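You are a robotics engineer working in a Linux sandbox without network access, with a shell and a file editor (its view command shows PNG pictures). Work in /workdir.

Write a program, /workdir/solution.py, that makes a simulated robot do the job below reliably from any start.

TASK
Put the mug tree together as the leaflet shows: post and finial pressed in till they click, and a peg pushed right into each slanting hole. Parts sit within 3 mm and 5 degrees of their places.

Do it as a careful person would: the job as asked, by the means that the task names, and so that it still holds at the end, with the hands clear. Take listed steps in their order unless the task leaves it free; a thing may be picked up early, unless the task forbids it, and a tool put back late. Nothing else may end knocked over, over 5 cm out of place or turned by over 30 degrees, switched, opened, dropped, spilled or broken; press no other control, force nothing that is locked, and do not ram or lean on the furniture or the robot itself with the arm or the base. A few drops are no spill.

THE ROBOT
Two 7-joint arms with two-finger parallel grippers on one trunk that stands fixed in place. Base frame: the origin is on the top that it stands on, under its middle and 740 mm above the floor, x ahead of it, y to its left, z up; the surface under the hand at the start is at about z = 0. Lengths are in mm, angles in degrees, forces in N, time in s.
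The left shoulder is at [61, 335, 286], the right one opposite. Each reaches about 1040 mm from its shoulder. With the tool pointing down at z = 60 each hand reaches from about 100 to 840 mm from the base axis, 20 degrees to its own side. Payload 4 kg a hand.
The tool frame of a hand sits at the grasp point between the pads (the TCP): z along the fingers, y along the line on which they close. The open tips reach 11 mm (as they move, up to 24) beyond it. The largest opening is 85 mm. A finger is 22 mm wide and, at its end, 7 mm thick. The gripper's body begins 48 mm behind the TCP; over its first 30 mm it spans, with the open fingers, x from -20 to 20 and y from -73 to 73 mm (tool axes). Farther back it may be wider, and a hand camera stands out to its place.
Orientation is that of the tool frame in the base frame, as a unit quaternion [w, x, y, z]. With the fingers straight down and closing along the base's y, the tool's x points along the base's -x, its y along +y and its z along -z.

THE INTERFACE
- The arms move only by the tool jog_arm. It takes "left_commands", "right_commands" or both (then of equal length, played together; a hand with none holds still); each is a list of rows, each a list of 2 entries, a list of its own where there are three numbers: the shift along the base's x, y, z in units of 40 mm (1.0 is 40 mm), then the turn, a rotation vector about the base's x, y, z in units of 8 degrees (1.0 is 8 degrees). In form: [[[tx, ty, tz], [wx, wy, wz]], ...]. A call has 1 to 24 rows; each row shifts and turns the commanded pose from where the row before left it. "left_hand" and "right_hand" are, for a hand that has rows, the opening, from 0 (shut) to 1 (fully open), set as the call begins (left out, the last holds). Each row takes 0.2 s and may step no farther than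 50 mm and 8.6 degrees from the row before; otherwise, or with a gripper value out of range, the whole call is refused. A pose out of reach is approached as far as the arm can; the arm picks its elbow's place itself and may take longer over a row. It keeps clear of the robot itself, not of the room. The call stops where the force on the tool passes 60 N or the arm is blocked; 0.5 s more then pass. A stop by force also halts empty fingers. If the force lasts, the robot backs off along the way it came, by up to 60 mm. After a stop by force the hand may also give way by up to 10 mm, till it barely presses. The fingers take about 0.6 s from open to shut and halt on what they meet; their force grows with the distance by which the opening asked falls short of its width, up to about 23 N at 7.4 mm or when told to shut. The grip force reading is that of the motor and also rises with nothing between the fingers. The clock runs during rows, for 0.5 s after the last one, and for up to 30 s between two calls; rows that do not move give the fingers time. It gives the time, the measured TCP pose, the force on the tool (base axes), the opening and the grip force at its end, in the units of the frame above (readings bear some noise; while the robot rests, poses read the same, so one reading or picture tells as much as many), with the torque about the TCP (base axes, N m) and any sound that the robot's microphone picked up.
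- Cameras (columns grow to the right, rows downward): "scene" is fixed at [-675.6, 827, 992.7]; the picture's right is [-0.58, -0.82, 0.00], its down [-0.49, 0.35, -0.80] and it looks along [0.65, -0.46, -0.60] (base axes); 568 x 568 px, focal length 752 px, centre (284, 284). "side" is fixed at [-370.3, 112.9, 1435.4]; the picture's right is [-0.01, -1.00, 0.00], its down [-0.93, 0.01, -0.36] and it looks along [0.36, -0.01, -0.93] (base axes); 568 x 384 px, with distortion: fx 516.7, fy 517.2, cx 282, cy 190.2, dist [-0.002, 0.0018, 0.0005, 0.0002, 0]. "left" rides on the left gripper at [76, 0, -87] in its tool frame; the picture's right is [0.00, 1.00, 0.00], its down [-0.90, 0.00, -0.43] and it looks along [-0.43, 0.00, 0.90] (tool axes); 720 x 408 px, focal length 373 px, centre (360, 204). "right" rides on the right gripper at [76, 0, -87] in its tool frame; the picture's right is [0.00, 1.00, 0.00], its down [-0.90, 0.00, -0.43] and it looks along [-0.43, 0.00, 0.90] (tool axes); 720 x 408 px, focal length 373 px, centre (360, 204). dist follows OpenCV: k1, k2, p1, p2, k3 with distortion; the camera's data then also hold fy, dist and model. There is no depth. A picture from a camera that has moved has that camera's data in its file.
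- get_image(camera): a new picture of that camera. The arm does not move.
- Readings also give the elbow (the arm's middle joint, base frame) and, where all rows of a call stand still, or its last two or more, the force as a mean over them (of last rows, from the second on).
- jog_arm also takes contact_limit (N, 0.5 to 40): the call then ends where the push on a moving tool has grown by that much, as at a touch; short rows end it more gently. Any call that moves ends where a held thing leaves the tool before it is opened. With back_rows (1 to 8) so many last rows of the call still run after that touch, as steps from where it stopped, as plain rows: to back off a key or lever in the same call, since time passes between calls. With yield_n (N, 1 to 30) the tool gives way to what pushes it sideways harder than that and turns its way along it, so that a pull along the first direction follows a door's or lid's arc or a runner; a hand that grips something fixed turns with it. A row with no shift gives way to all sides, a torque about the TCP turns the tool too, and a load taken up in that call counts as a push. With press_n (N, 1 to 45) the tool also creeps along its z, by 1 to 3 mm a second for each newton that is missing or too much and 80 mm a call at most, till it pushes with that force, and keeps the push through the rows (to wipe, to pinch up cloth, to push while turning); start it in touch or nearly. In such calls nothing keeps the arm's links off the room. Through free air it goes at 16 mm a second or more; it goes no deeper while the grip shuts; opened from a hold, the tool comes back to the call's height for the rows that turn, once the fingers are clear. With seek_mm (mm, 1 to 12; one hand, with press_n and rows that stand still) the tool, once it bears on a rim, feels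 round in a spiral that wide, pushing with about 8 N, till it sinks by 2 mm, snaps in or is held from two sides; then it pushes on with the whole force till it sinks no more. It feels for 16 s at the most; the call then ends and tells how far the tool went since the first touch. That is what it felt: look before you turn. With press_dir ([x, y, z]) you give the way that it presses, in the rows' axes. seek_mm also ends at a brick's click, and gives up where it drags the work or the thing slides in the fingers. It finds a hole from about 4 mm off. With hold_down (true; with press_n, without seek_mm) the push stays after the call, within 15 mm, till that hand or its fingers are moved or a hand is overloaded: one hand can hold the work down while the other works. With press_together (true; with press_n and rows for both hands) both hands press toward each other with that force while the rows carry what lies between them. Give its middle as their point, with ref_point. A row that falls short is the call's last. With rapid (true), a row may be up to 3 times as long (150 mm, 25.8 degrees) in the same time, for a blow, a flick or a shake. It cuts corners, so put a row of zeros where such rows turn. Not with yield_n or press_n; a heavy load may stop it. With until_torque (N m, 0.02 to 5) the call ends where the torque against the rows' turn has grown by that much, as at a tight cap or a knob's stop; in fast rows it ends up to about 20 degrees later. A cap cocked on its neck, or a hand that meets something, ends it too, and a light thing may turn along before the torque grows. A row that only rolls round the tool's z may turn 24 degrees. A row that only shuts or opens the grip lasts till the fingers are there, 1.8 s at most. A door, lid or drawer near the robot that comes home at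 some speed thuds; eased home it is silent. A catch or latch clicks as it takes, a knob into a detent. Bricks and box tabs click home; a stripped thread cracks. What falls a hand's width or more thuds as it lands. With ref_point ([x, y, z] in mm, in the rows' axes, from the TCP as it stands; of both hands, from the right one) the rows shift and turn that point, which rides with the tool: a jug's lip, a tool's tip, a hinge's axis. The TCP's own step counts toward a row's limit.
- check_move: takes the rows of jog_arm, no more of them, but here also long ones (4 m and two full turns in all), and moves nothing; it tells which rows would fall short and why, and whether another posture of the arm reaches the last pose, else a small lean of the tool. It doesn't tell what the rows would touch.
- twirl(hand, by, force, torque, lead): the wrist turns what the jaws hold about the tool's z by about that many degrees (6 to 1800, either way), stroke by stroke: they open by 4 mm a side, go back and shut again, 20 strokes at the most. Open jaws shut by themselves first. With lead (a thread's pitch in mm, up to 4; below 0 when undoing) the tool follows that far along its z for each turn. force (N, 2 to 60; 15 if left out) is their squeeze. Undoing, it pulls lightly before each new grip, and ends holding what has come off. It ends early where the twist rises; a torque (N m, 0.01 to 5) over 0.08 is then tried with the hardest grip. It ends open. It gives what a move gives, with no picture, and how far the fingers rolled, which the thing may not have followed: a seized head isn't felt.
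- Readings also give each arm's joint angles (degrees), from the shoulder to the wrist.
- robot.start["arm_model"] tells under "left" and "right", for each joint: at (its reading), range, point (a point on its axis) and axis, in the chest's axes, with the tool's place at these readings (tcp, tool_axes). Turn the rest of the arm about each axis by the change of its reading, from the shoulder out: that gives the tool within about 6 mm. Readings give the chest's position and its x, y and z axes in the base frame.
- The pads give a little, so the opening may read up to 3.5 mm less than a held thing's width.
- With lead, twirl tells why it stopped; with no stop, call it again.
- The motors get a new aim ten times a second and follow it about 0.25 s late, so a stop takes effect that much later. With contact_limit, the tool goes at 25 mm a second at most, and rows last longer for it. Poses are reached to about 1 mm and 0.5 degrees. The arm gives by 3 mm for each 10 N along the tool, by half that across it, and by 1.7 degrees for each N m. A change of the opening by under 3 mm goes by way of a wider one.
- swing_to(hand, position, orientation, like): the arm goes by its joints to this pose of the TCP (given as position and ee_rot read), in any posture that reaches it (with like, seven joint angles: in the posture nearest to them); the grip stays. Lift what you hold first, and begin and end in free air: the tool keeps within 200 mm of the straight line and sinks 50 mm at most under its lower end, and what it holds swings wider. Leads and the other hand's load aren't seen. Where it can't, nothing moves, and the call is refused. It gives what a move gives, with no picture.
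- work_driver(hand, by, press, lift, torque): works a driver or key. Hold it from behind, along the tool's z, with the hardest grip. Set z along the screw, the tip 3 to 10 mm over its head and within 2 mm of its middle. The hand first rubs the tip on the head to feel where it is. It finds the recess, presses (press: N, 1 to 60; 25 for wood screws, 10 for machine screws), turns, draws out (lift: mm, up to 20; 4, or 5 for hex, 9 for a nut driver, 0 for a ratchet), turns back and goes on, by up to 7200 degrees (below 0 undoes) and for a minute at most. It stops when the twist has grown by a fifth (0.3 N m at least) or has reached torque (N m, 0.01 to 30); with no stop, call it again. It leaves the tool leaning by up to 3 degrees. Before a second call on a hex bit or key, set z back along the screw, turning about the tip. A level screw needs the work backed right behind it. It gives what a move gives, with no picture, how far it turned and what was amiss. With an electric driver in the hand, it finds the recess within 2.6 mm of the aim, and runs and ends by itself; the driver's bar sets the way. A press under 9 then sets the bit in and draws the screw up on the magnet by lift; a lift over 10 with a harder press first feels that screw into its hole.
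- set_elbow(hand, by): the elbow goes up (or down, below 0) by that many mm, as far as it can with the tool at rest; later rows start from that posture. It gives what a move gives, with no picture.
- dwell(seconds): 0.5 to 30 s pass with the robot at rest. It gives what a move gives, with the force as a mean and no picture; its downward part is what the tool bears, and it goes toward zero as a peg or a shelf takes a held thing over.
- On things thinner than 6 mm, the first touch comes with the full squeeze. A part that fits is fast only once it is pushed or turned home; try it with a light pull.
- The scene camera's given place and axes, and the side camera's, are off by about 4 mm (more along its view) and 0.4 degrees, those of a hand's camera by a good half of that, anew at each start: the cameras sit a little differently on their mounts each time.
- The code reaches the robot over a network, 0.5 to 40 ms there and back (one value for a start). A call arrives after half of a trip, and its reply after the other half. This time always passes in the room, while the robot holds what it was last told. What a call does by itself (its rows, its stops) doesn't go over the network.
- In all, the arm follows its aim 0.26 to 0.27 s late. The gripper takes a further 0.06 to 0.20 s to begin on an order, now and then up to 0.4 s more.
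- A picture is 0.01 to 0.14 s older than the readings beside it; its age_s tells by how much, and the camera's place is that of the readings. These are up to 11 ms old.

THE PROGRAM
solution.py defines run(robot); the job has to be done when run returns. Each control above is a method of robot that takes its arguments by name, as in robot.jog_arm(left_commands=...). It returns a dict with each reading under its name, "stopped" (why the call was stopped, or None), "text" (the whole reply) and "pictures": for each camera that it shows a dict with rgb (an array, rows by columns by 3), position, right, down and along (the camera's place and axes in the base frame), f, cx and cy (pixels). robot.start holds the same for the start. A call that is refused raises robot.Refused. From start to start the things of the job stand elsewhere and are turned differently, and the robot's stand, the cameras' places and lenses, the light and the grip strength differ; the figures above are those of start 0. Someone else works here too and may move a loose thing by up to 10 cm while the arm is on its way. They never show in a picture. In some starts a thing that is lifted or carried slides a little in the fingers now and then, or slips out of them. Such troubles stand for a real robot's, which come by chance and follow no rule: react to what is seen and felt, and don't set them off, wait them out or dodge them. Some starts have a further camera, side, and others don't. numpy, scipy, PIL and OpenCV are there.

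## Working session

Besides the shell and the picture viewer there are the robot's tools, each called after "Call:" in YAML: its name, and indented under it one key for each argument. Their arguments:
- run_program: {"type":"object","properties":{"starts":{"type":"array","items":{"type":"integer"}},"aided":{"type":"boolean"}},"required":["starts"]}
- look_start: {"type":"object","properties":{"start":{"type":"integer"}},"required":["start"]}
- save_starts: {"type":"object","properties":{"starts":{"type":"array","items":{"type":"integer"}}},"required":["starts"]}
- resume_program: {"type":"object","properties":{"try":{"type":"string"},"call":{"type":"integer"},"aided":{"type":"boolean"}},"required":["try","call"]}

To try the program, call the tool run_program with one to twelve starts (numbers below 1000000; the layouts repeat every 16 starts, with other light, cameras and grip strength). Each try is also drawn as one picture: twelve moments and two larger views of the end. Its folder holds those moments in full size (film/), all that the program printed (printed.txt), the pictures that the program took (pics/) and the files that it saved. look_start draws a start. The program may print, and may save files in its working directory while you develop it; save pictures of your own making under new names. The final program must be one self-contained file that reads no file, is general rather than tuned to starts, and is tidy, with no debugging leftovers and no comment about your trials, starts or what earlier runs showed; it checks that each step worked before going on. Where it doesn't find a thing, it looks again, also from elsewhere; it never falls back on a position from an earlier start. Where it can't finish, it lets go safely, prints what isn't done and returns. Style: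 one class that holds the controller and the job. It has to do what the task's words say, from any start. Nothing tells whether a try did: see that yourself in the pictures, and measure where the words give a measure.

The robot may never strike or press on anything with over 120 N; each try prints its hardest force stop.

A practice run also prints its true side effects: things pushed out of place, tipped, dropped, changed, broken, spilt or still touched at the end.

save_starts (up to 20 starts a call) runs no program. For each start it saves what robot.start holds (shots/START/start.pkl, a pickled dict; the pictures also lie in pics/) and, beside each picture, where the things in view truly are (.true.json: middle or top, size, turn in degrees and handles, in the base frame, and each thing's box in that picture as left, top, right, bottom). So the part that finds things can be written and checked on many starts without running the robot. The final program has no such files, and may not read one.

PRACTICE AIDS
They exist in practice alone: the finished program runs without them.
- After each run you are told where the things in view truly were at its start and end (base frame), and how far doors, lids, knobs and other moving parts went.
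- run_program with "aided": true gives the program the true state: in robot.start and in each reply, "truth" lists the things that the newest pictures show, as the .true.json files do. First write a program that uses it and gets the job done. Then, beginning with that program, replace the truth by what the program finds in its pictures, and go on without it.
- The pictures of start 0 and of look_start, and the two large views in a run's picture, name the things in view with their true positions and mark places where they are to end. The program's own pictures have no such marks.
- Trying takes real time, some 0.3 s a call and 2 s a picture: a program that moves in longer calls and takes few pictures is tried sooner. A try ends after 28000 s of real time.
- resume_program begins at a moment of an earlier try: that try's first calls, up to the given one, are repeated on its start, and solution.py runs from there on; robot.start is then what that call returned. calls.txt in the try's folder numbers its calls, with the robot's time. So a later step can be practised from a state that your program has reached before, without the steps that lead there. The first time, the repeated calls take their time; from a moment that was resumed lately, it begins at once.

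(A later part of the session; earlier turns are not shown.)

```bash
cd /workdir && ls && cat mk.sh && wc -l dev/*.py && cat dev/head.py dev/shapes.py
```

```text
__pycache__
dev
dev_v1
fake_run.py
log.txt
mk.sh
pics
runs
shots
shots.pkl
solution.py
start0
t1.py
t10.py
t11.py
t12.py
t13.py
t14.py
t15.py
t16.py
t17.py
t18.py
t2.py
t3.py
t4.py
t5.py
t6.py
t7.py
t8.py
t9.py
v
#!/bin/bash
cd /workdir
P="dev/head.py dev/shapes.py dev/core.py dev/see.py dev/find.py dev/job.py"
if [ "$1" = final ]; then cat $P dev/tail.py | grep -v '# DEV' > solution.py; else cat $P dev/dbg.py $(for f in "$@"; do echo dev/$f.py; done) > solution.py; fi
python3 -m py_compile solution.py
    81 dev/base.py
     1 dev/ck.py
   313 dev/core.py
   282 dev/core_old.py
    15 dev/data.py
    84 dev/dbg.py
    19 dev/e1.py
    33 dev/e2.py
    37 dev/e3.py
    20 dev/e4.py
    23 dev/e5.py
    19 dev/e6.py
    13 dev/e7.py
    25 dev/e8.py
     9 dev/ex.py
    17 dev/feas.py
   211 dev/find.py
   119 dev/head.py
    19 dev/io_.py
   397 dev/job.py
    19 dev/mont.py
    55 dev/off.py
    16 dev/res.py
   140 dev/see.py
   111 dev/see_old.py
    63 dev/see_sift.py
    97 dev/shapes.py
    67 dev/shapes_old.py
    33 dev/t20.py
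    28 dev/t21.py
    18 dev/t22.py
     7 dev/t23.py
    17 dev/t24.py
    15 dev/t25.py
     4 dev/tail.py
     2 dev/truth0.py
    18 dev/tw.py
  2447 total
import itertools
from collections import Counter
from functools import partial

import cv2
import numpy as np
from scipy import ndimage
from scipy.sparse.csgraph import shortest_path
from scipy.spatial.distance import cdist
from scipy.spatial.transform import Rotation

HANDS = ('left', 'right')
X, Y, Z = np.eye(3)
BACK, LIFT, WAIT, FAR, NEAR = 55.0, 70.0, 100.0, 30.0, 5.0
CELL = 5.0
CELLS = np.stack(np.meshgrid(np.arange(-100, 750, CELL), np.arange(-1150, 1150, CELL), 0, indexing='ij'), 3)[:, :, 0]
CAMERA_AT = np.array([76.0, 0.0, -87.0])
CAMERA_AXES = Rotation.from_matrix([[0, -0.9028, -0.43], [1, 0, 0], [0, -0.43, 0.9028]]).as_matrix()


def unit(v):
    v = np.asarray(v, float)
    return v / np.maximum(np.linalg.norm(v, axis=-1, keepdims=True), 1e-12)


def turn(axis, degrees):
    return Rotation.from_rotvec(unit(axis) * np.radians(degrees)).as_matrix()


def bearing(azimuth, elevation=0.0):
    a, e = np.radians(azimuth), np.radians(elevation)
    return np.array([np.cos(a) * np.cos(e), np.sin(a) * np.cos(e), np.sin(e)])


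def pose(at, z=Z, x=None):
    """A 4 x 4 pose at a point, with its z as given and its x as near to x as can be."""
    z = unit(z)
    x = np.asarray(x if x is not None else X if abs(z[0]) < 0.9 else Y, float)
    x = unit(x - z * (x @ z))
    return rigid(np.column_stack([x, np.cross(z, x), z]), at)


def rigid(rotation=np.eye(3), at=(0, 0, 0)):
    out = np.eye(4)
    out[:3, :3], out[:3, 3] = rotation, at
    return out


def shifted(frame, by):
    return rigid(at=by) @ frame


def carry(frames, points):
    """Points (or balls: x, y, z, radius) of a frame, in the frame that it is given in."""
    points = np.asarray(points, float)
    moved = points[..., :3] @ np.swapaxes(frames[..., :3, :3], -1, -2)
    moved = moved + (frames[..., None, :3, 3] if frames.ndim > 2 else frames[:3, 3])
    if points.shape[-1] == 3:
        return moved
    return np.concatenate([moved, np.broadcast_to(points[..., 3:], moved.shape[:-1] + (1,))], -1)


def gap(a, b):
    """The shift (mm) and the rotation vector (degrees) that lead from pose a to pose b."""
    return b[:3, 3] - a[:3, 3], Rotation.from_matrix(b[:3, :3] @ a[:3, :3].T).as_rotvec(degrees=True)


def rod(a, b, radius):
    count = int(np.linalg.norm(np.subtract(b, a)) / (0.8 * radius)) + 2
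    return np.column_stack([np.linspace(a, b, count), np.full(count, radius)])


def block(frame, low, high):
    """A box as the planes (outward normal, offset) that bound it."""
    normals = np.vstack([frame[:3, :3].T, -frame[:3, :3].T])
    return np.column_stack([normals, normals @ frame[:3, 3] + np.concatenate([high, np.negative(low)])])


def tip_reach(opening):
    return 24.0 - 13.0 * (opening / 85.0) ** 2


def hand_balls(opening):
    """Balls that cover the gripper, its cameras and the wrist, in the tool's frame."""
    half, tip = opening / 2, tip_reach(opening)
    finger = [(x, half + y, tip - back, r) for x in (-7, 0, 7)
              for y, back, r in ((3.5, 4, 4), (3.8, 12, 4.5), (4.5, 21, 5), (6, 31, 6.5))]
    finger += [(0, half + 9, tip - 48, 16), (0, half / 2 + 31, tip / 2 - 56, 18),
               (0, 46 + half / 4, -80, 19), (0, 20, -70, 22), (-42, 10, -98, 25), (58, 22, -152, 27)]
    finger = np.array(finger, float)
    body = [(81, 0, -98, 24), (50, 0, -112, 14)] + [(0, 0, z, 43) for z in range(-120, -260, -33)]
    return np.vstack([finger, finger * (1, -1, 1, 1), body])


def nudge(by):
    """Small changes of pose, each a shift (mm) and a rotation vector (degrees)."""
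    out = np.tile(np.eye(4), by.shape[:-1] + (1, 1))
    out[..., :3, :3], out[..., :3, 3] = Rotation.from_rotvec(by[..., 3:], degrees=True).as_matrix(), by[..., :3]
    return out


def spun(frame, angles):
    """A pose turned about its own z by each of the angles."""
    return frame @ nudge(np.outer(angles, np.eye(6)[5]))


def backed(tools):
    return tools @ rigid(at=-BACK * Z)


def grasp(height, lean, back=0.0):
    """The tool's pose in the frame of a part, which it takes from above at a height, leaning toward the part's x."""
    return rigid(turn(X, 180) @ turn(Y, -lean), height * Z) @ rigid(at=-back * Z)


def viewpoint(eye, target, up):
    """The tool pose whose camera sees the target from the eye, in the upper middle of its picture."""
    camera = pose(eye, target - eye, np.cross(target - eye, up)) @ rigid(turn(X, -8))
    return camera @ np.linalg.inv(rigid(CAMERA_AXES, CAMERA_AT))


def ramp(value, zero, one):
    return np.clip((value - zero) / (one - zero), 0, 1)


def girth(shape, heights):
    return np.interp(heights, *shape['profile'], left=-1, right=-1)


def turned(name, wood, profile, grasps=()):
    """A part off the lathe, from the (height, radius) corners of its profile; its z runs up from its lower end.

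    Each of its grasps is a height, the width there and the angles by which the tool may lean from its axis."""
    corners = np.array([(profile[0][0], 0), *profile, (profile[-1][0], 0)], float)
    rings = np.vstack([np.column_stack([np.linspace(a, b, count), np.tile(unit(b - a), (count, 1))])
                       for a, b in zip(corners, corners[1:]) for count in [int(np.linalg.norm(b - a) / 1.5) + 2]])
    height, radius, rise, spread = rings.T[..., None, None]
    spokes = np.array([bearing(angle) for angle in range(0, 361, 6)])
    length = corners[-1, 0]
    shape = dict(name=name, wood=wood, profile=corners[1:-1].T, length=length, grasps=grasps, rims=np.zeros((0, 9)),
                 skin=np.concatenate([radius * spokes + height * Z, rise * spokes - spread * Z], 2))
    heights = np.arange(4, length - 3, max(6, length / 25))
    radii = np.minimum(girth(shape, heights), np.minimum(heights, length - heights) + 3).clip(0, 22)
    disc = [(*(ring * spoke + 11 * Z), 12) for ring in (35, 55) for spoke in spokes[1::2] if ring < corners[1, 1]]
    return dict(shape, balls=np.vstack([np.column_stack([heights[:, None] * Z, radii]), *disc]))


def drilled(shape, holes, radius):
    """The shape with the rims of holes (poses at their mouths): points, tangents and the surface's normals."""
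    rims = [shape['rims']]
    for hole in holes:
        points = carry(hole, [radius * bearing(angle) for angle in range(0, 360, 10)])
        normals = np.tile(Z, (len(points), 1))
        if hole[2, 2] < 0.99:
            for _ in range(4):
                points += hole[:3, 2] * (BARREL - np.hypot(*points[:, :2].T))[:, None]
            normals = unit(points * (1, 1, 0))
        rims.append(np.hstack([points, unit(np.roll(points, 1, 0) - np.roll(points, -1, 0)), normals]))
    return dict(shape, rims=np.vstack(rims))


def outline(shape, eye):
    """The points of a shape's outline as seen from the eye, the ways that lead off the wood, and which are rims."""
    skin = shape['skin']
    facing = (skin[..., 3:] * (eye - skin[..., :3])).sum(2)
    found = []
    for a, b in ((np.s_[1:], np.s_[:-1]), (np.s_[:, 1:], np.s_[:, :-1])):
        cut = facing[a] * facing[b] < 0
        share = facing[a][cut] / (facing[a][cut] - facing[b][cut])
        found.append(skin[a][cut] + share[:, None] * (skin[b][cut] - skin[a][cut]))
    edge, rims = np.vstack(found), shape['rims']
    rims = rims[(unit(eye - rims[:, :3]) * rims[:, 6:]).sum(1) > 0.3]
    rims = np.hstack([rims[:, :3], np.cross(rims[:, 3:6], unit(eye - rims[:, :3]))])
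    steps = np.geomspace(1.5, 260, 70)
    kept = []
    for points, ahead in ((edge, np.append(steps, -steps)), (rims, steps)):
        ray = points[:, None, :3] + unit(eye - points[:, None, :3]) * ahead[:, None]
        kept.append(points[~(np.hypot(ray[..., 0], ray[..., 1]) < girth(shape, ray[..., 2]) - 0.2).any(1)])
    return np.vstack(kept), np.repeat([False, True], [len(points) for points in kept])


def body(shape, frame, pivot, doubt):
    """A shape at a pose that may be off by a doubt: shifts (mm) along and turns (degrees) about the pivot's axes."""
    return dict(shape=shape, frame=frame, pivot=pivot, doubt=np.array(doubt, float))


def displaced(part, by):
    pivot = part['pivot'] @ nudge(by)
    return dict(part, pivot=pivot, frame=pivot @ np.linalg.inv(part['pivot']) @ part['frame'])


# The kit, as heights above the table in the finished tree or above a part's lower end.
LEAFLET_HEIGHT, LEAFLET_LEAN = 270.0, 27.0
BARREL, SLANT, TOP = 19.0, 35.0, 246.0
# A peg's tenon has facets this many degrees wide; it sags least in its hole when it rests on an edge between two.
FACET = 30.0
FOOT_PROFILE = [(0, 62), (3, 66), (11.7, 66), (15.1, 63.5), (16.8, 59.5), (22, 22)]
STEM_PROFILE = [(22.01, 21), (27, 22), (33, 18), (44, 13.7), (56, 13.7), (71, 17), (75, 19), (109.5, 19), (116, 14.4),
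                (120, 14.4), (126, 19), (163.5, 19), (170, 14.4), (174, 14.4), (181, 19), (217, 19), (223.6, 14.6),
                (TOP, 13.5)]
FOOT = turned('foot', 'cherry', FOOT_PROFILE)
TRUNK = turned('tree', 'cherry', FOOT_PROFILE + STEM_PROFILE)
POST = turned('post', 'cherry', [(0, 8.5), (1, 9.7), (16, 9.7)] + [(z - 6, radius) for z, radius in STEM_PROFILE],
              [(198, 38, (15, 0, 30, 45)), (138, 38, (60, 75, 90, -75, -90))])
PEG = turned('peg', 'maple', [(0, 3.8), (1, 4.75), (22, 4.75), (29, 6.5), (70, 6.5), (75, 5.5), (80, 8), (85, 8), (89, 3.5)],
             [(76, 16, (30, 45, 15)), (62, 13, (45, 60, 75))])
FINIAL = turned('finial', 'maple', [(0, 3.9), (1, 4.85), (10, 4.85), (10.01, 12.5), (13, 12.5), (17, 8.7), (24, 14),
                                    (36, 14), (47, 1.5)], [(44, 28, (30, 15, 45, 0)), (32, 28, (45, 60, 75))])

# The leaflet's steps in their order: the part, its hole's mouth in the tree, and the hole's depth and radius.
STEPS = {'post': dict(shape=POST, hole=rigid(at=22 * Z), depth=16.0, radius=10.0)}
STEPS.update({f'{level} peg {1 + side}': dict(
    shape=PEG, hole=pose(BARREL * bearing(angle) + (97.4 + 54 * k) * Z, bearing(angle, SLANT), Z), depth=17.4, radius=4.9)
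    for k, level in enumerate(('lower', 'middle', 'upper')) for side, angle in enumerate((60 * k, 60 * k + 180))})
STEPS['finial'] = dict(shape=FINIAL, hole=rigid(at=TOP * Z), depth=10.0, radius=4.9)
PEG_STEPS = [step for step in STEPS if STEPS[step]['shape'] is PEG]
```

```bash
cd /workdir && cat dev/core.py
```

```text
class Failed(Exception):
    """A step that could not be done."""


class MugTree:
    def __init__(self, robot):
        self.robot, self.now = robot, robot.start
        self.random = np.random.default_rng(1)
        self.arms = {hand: self.read_arm(hand) for hand in HANDS}
        self.mount = {hand: np.eye(4) for hand in HANDS}
        self.balls = {'mast': np.vstack([rod((0, 0, 110), (-260, 0, 1000), 28), [(0, 0, 20, 56), (0, 0, 60, 48)]])}
        self.solids = {'table': np.array([[0, 0, 1.0, 0]]), 'plate': block(np.eye(4), (-115, -27, 88), (77, 27, 111))}
        self.heard, self.table_tint, self.relief, self.leaflets = '', {}, None, None
        self.bare, self.paper = np.zeros((2, *CELLS.shape[:2]), bool)
        self.tree, self.done, self.loose, self.held = None, set(), {}, {}
        self.bounds = np.zeros(3)
        self.mount_doubt = np.diag(np.tile([1.5, 1.5, 3.5, 0.2, 0.2, 0.2], 2) ** 2)

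    # ---------------------------------------------------------------- kinematics

    def read_arm(self, hand):
        """The arm's model, restated for all joints at zero."""
        model = self.robot.start['arm_model'][hand]
        chest = rigid(np.transpose(self.now['chest axes']), self.now['chest position'])
        tool = rigid(Rotation.from_matrix(np.transpose(model['tool_axes'])).as_matrix(), model['tcp'])
        arm = dict(points=carry(chest, model['point']), axes=unit(model['axis']) @ chest[:3, :3].T, tool=chest @ tool)
        tool, points, axes = self.forward(arm, -np.array([model['at']]))
        return dict(points=points[0], axes=axes[0], tool=tool[0], limits=np.array(model['range']))

    @staticmethod
    def forward(arm, joints):
        """Tool poses, joint points and joint axes for rows of joint angles."""
        link, points, axes = np.tile(np.eye(4), (len(joints), 1, 1)), [], []
        for point, axis, angle in zip(arm['points'], arm['axes'], np.radians(joints).T):
            points.append(link[:, :3, :3] @ point + link[:, :3, 3])
            axes.append(link[:, :3, :3] @ axis)
            link[:, :3, :3] = link[:, :3, :3] @ Rotation.from_rotvec(angle[:, None] * axis).as_matrix()
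            link[:, :3, 3] = points[-1] - link[:, :3, :3] @ point
        return link @ arm['tool'], np.stack(points, 1), np.stack(axes, 1)

    def converge(self, hand, joints, goals, steps=5):
        """The nearest joint angles that reach the goals, and which of them do."""
        joints = np.array(joints, float)
        for _ in range(steps):
            tool, points, axes = self.forward(self.arms[hand], joints)
            twist = Rotation.from_matrix(goals[..., :3, :3] @ tool[:, :3, :3].transpose(0, 2, 1)).as_rotvec()
            error = np.hstack([(goals[..., :3, 3] - tool[:, :3, 3]) / 300, twist])
            jac = np.concatenate([np.cross(axes, tool[:, None, :3, 3] - points) / 300, axes], 2)
            gain = np.linalg.solve(jac.transpose(0, 2, 1) @ jac + 1e-3 * np.eye(6), error[..., None])
            joints += np.degrees(jac @ gain)[..., 0]
        return joints, np.linalg.norm(error, axis=1) < 0.004

    def slack(self, hand, joints):
        """Degrees to spare before the arm would begin to swing its elbow or fall short."""
        limits = self.arms[hand]['limits']
        low, high = limits[:, 0] + (14, 12, 14, 16, 14, 10, 14), limits[:, 1] - (14, 12, 14, 3, 14, 10, 14)
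        return np.minimum(joints - low, high - joints).min(-1)

    def postures(self, hand, goals):
        """Joint angles for tool poses, over the elbow's swivel and the shoulder's and wrist's two ways."""
        arm = self.arms[hand]
        heights = arm['points'][:, 2]
        upper, fore, length = heights[3] - heights[1], heights[5] - heights[3], arm['tool'][2, 3] - heights[5]
        signs = np.sign(arm['axes'].sum(1))
        span = goals[:, :3, 3] - length * goals[:, :3, 2] - np.append(arm['points'][0, :2], heights[1])
        reach = np.linalg.norm(span, axis=1)
        swivels = np.radians([-75, -50, -25, 0, 25, 50, 75])
        index = np.flatnonzero((reach > 245) & (reach < upper + fore - 4))
        if not len(index):
            return index, np.zeros((0, 7))
        index, swivel = np.repeat(index, len(swivels)), np.tile(swivels, len(index))[:, None]
        along, reach = unit(span[index]), reach[index, None]
        side = unit(np.cross(along, Z))
        lift = np.arccos((upper ** 2 + reach ** 2 - fore ** 2) / (2 * upper * reach))
        first = np.cos(lift) * along + np.sin(lift) * (np.cos(swivel) * np.cross(side, along) + np.sin(swivel) * side)
        second = unit(span[index] - upper * first)
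        hinge = signs[3] * unit(np.cross(first, second))
        shoulder, elbow = (np.stack([np.cross(hinge, link), hinge, link], 2) for link in (first, second))
        wrist = elbow.transpose(0, 2, 1) @ goals[index, :3, :3] @ arm['tool'][:3, :3].T

        def euler(m, way):
            return np.column_stack([np.arctan2(way * m[:, 1, 2], way * m[:, 0, 2]),
                                    way * np.arccos(np.clip(m[:, 2, 2], -1, 1)),
                                    np.arctan2(way * m[:, 2, 1], -way * m[:, 2, 0])])

        bend = signs[3] * np.arccos((first * second).sum(1))
        joints = np.degrees(np.vstack([np.column_stack([euler(shoulder, a), bend, euler(wrist, b)])
                                       for a in (1, -1) for b in (1, -1)])) * signs
        keep = self.slack(hand, joints) > -3
        index, joints = np.tile(index, 4)[keep], joints[keep]
        if len(index):
            joints, keep = self.converge(hand, joints, goals[index], 4)
            keep &= self.slack(hand, joints) > 0
            index, joints = index[keep], joints[keep]
        return index, joints

    # ---------------------------------------------------------------- clearance

    def tool(self, hand):
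        w, x, y, z = self.now[hand + '_ee_rot']
        return rigid(Rotation.from_quat([x, y, z, w]).as_matrix(), self.now[hand + '_position'])

    def joints(self, hand):
        return np.array(self.now[hand + '_joint angles'], float)

    def opening(self, hand):
        return self.now[hand + '_opening']

    def link_balls(self, hand, joints):
        """Tool poses, and balls that cover the arm from above its shoulder to its wrist."""
        tool, points, _ = self.forward(self.arms[hand], joints)
        radii = [56, 52, 50, 50, 50, 52, 56, 66, 52, 46, 46, 46, 48, 58]
        centres = np.concatenate([np.linspace(points[:, 1], points[:, 3], 9, axis=1)[:, 1:],
                                  np.linspace(points[:, 3], points[:, 5], 7, axis=1)[:, 1:]], 1)
        return tool, np.concatenate([centres, np.tile(radii, (len(joints), 1))[..., None]], 2)

    def stand_balls(self, hand):
        x, y, top = self.arms[hand]['points'][0, :2].tolist() + [self.arms[hand]['points'][1, 2]]
        return np.vstack([rod((x, y, 0), (x, y, 170), 50), [(x - 20, y, 40, 48), (x, y, 220, 58), (x, y, top, 70)]])

    def riders(self, hand):
        """Balls that cover the hand and what it carries, in the tool's frame."""
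        part = self.held.get(hand)
        load = [carry(np.linalg.inv(part['grasp']), part['shape']['balls'])] if part else []
        return np.vstack([hand_balls(self.opening(hand)), *load])

    def arm_balls(self, hand, empty=False):
        links = self.link_balls(hand, self.joints(hand)[None])[1][0]
        return np.vstack([links, carry(self.tool(hand), hand_balls(self.opening(hand)) if empty else self.riders(hand))])

    @staticmethod
    def other(hand):
        return HANDS[hand == 'left']

    def room(self, balls, fixed, skip=()):
        """The least distance of each row of balls from the fixed balls and the known things."""
        fixed = np.vstack([fixed] + [b for name, b in self.balls.items() if name not in skip])
        flat = balls.reshape(-1, 4)
        near = np.concatenate([(cdist(part[:, :3], fixed[:, :3]) - fixed[:, 3]).min(1)
                               for part in np.array_split(flat, len(flat) // 4000 + 1)])
        for name, planes in self.solids.items():
            if name not in skip:
                near = np.minimum(near, (flat[:, :3] @ planes[:, :3].T - planes[:, 3]).max(1))
        if self.relief is not None:
            above = np.maximum(flat[:, 2] - LEAFLET_HEIGHT - 2 * CELL, 0)
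            cells = (flat[:, :3] - above[:, None] * Z - CELLS[0, 0]) / CELL
            near = np.minimum(near, np.hypot(ndimage.map_coordinates(self.relief, cells.T, order=1, mode='nearest'), above))
        return (near - flat[:, 3]).reshape(balls.shape[:-1]).min(-1)

    def hand_room(self, hand, tools, own, skip=(), partner=None):
        """Room round balls that ride on the tool; partner stands for the other arm, if not as it is now."""
        partner = self.arm_balls(self.other(hand)) if partner is None else partner
        return self.room(carry(tools, own), np.vstack([partner] + [self.stand_balls(h) for h in HANDS]), skip)

    def link_room(self, hand, joints, own, partner=None):
        """Room round the arm's links, and between the upper arm and what rides on the tool."""
        other = self.other(hand)
        partner = self.arm_balls(other) if partner is None else partner
        tool, links = self.link_balls(hand, joints)
        rider = carry(tool, own[own[:, 3] > 8])
        apart = np.linalg.norm(rider[:, :, None, :3] - links[:, None, :6, :3], axis=3)
        apart = (apart - rider[:, :, None, 3] - links[:, None, :6, 3]).min((1, 2))
        return np.minimum(apart, self.room(links, np.vstack([partner, self.stand_balls(other)])))

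    def best_postures(self, hand, tracks, own, partner=None):
        """For tracks (rows of tool poses that follow each other by jogs): the best first posture and its cost."""
        costs, best = np.full(len(tracks), np.inf), np.zeros((len(tracks), 7))
        index, first = self.postures(hand, tracks[:, 0])
        joints, cost = first, np.zeros(len(index))
        for k in range(tracks.shape[1]):
            if not len(index):
                return best, costs
            joints, reached = self.converge(hand, joints, tracks[index, k], 5 if k else 1)
            slack, room = self.slack(hand, joints), self.link_room(hand, joints, own, partner)
            cost = np.maximum(cost, 4 / (np.maximum(slack, 0) + 3) + 15 / np.clip(room, 1, 80))
            keep = reached & (slack > 0) & (room > 12)
            index, first, joints, cost = index[keep], first[keep], joints[keep], cost[keep]
        if len(index):
            elbow = self.forward(self.arms[hand], first)[1][:, 3, 2]
            cost += (710 - elbow) / 500 + np.abs(first - self.joints(hand)).sum(1) / 1000
            order = np.argsort(-cost)
            costs[index[order]], best[index[order]] = cost[order], first[order]
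        return best, costs

    # ---------------------------------------------------------------- motion

    def call(self, control, **arguments):
        self.now = getattr(self.robot, control)(**arguments)
        self.heard += ''.join(line for line in self.now['text'].splitlines() if line.startswith('heard'))
        return self.now

    def route(self, hand, goal):
        """Postures that lead to the goal by straight lines in joint space, well clear of everything."""
        own = self.riders(hand)

        def measure(joints):
            tools, links = self.link_balls(hand, joints)
            balls = np.concatenate([carry(tools, own), links[:, 3:]], 1)
            room = np.minimum(self.hand_room(hand, tools, own), self.link_room(hand, joints, own))
            return room, (balls[..., 2] - balls[..., 3]).min(1)

        def free(joints):
            room, height = measure(joints)
            away = cdist(joints, ends, 'chebyshev')
            need = np.minimum(margin, (end_room - 2 + 0.4 * away).min(1))
            return (room > need) & (height > np.minimum(floor, (end_height - 15 + away).min(1)))

        ends = np.array([self.joints(hand), goal])
        end_room, end_height = measure(ends)
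        floor = 280 if self.relief is None else 185
        for count, spread, margin in ((0, 0, 25), (120, 20, 25), (250, 35, 18), (500, 55, 12)):
            nodes = ends[0] + self.random.uniform(-0.1, 1.1, (count, 1)).clip(0, 1) * (ends[1] - ends[0])
            nodes = nodes + self.random.normal(0, spread, (count, 7)) * self.random.uniform(0.3, 1, (count, 1))
            nodes = np.vstack([ends, nodes[self.slack(hand, nodes) > -2]])
            nodes = nodes[free(nodes) | (np.arange(len(nodes)) < 2)]
            weights = nodes * (1, 1.5, 1, 1.5, 0.7, 1, 0.4)
            graph, clear = cdist(weights, weights) ** 1.2 + 120, set()
            for _ in range(250):
                length, before = shortest_path(graph, directed=False, indices=1, return_predecessors=True)
                if np.isinf(length[0]):
                    break
                path = [0]
                while path[-1] != 1:
                    path.append(before[path[-1]])
                for a, b in zip(path, path[1:]):
                    if (a, b) not in clear:
                        steps = int(np.abs(nodes[a] - nodes[b]).max() / 2) + 3
                        if not free(np.linspace(nodes[a], nodes[b], steps)).all():
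                            graph[a, b] = graph[b, a] = np.inf
                            break
                        clear.add((a, b))
                else:
                    return nodes[path]
        return None

    def swing(self, hand, path):
        for a, b in zip(path, path[1:]):
            for joints in np.linspace(a, b, int(np.abs(b - a).max() / 100) + 2)[1:]:
                tool = self.forward(self.arms[hand], joints[None])[0][0]
                x, y, z, w = Rotation.from_matrix(tool[:3, :3]).as_quat().tolist()
                try:
                    self.call('swing_to', hand=hand, position=tool[:3, 3].tolist(), orientation=[w, x, y, z],
                              like=joints.tolist())
                except self.robot.Refused as refusal:
                    raise Failed(f'the {hand} arm would not swing: {refusal}')
                if self.now['stopped']:
                    raise Failed(self.now['stopped'])

    def rows(self, hand, shift, spin=(0, 0, 0), step=30.0, **options):
        """Shift (mm) and turn (degrees) the commanded pose in even rows; tells why it stopped, if it did."""
        count = int(max(np.linalg.norm(shift) / step, np.linalg.norm(spin) / min(8, max(step / 3, 1)))) + 1
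        row = [(np.asarray(shift) / count / 40).tolist(), (np.asarray(spin) / count / 8).tolist()]
        for done in range(0, count, 24):
            if self.call('jog_arm', **{hand + '_commands': [row] * min(24, count - done)}, **options)['stopped']:
                break
        return self.now['stopped']

    def move(self, *arguments, **options):
        if self.rows(*arguments, **options):
            raise Failed(self.now['stopped'])

    def jog(self, hand, goal, within=3.0, step=30.0, **options):
        """Go straight to a pose, and correct until the measured pose is that near to it."""
        for _ in range(4):
            self.move(hand, *gap(self.tool(hand), goal), step, **options)
            shift, spin = gap(self.tool(hand), goal)
            if np.linalg.norm(shift) < within and np.linalg.norm(spin) < max(0.5, within / 2):
                break
        if np.linalg.norm(shift) > within + 2:
            raise Failed(f'the {hand} hand falls short')

    def grip(self, hand, opening):
        self.rows(hand, (0, 0, 0), **{hand + '_hand': min(1.0, opening / 85)})
        return self.opening(hand)

    def release(self, hand, opening):
        """Open the fingers and draw them back."""
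        self.grip(hand, opening)
        self.held.pop(hand, None)
        self.rows(hand, -BACK * self.tool(hand)[:3, 2], step=12)

    def rate(self, hand, tracks, own, margin, skip=(), partner=None):
        """The best first posture for each track, and a cost that is infinite where it leaves less than a margin."""
        joints, costs, room = np.zeros((len(tracks), 7)), np.full(len(tracks), np.inf), np.full(len(tracks), np.inf)
        for k in np.argsort(tracks[..., 2, 3].mean(0)):
            if np.any(clear := room > margin):
                room[clear] = np.minimum(room[clear], self.hand_room(hand, tracks[clear, k], own, skip, partner))
        if np.any(clear := room > margin):
            joints[clear], costs[clear] = self.best_postures(hand, tracks[clear], own, partner)
        return joints, costs + 5 / np.clip(room - margin + 2, 2, 40)

    def swing_to_best(self, hand, joints, costs, purpose):
        """Swing to the cheapest of some postures that there is a way to; gives its number."""
        for k in np.argsort(costs)[:4]:
            if np.isfinite(costs[k]) and (path := self.route(hand, joints[k])) is not None:
                self.swing(hand, path)
                return k
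        raise Failed(f'the {hand} arm finds no way to {purpose}')

    def go_to_any(self, hand, tools, penalties, purpose):
        joints, costs = self.rate(hand, np.array(tools)[:, None], self.riders(hand), 20)
        self.swing_to_best(hand, joints, costs + penalties, purpose)

    def park(self, hand):
        """Bring a hand up and out to its own side of the work."""
        middle, side = 0 if self.tree is None else self.tree[1, 3], 1 if hand == 'left' else -1
        spots = list(itertools.product((240, 320), (220, 290, 360), (430, 500), range(0, 360, 45)))
        tools = [pose((x, middle + side * out, z), -Z, bearing(angle)) for x, out, z, angle in spots]
        if np.abs(np.array(tools) - self.tool(hand)).max((1, 2)).min() < 2 and self.tool(hand)[2, 2] < -0.99:
            return
        self.go_to_any(hand, tools, [(360 - out) / 200 for _, out, _, _ in spots], 'stand aside')
```

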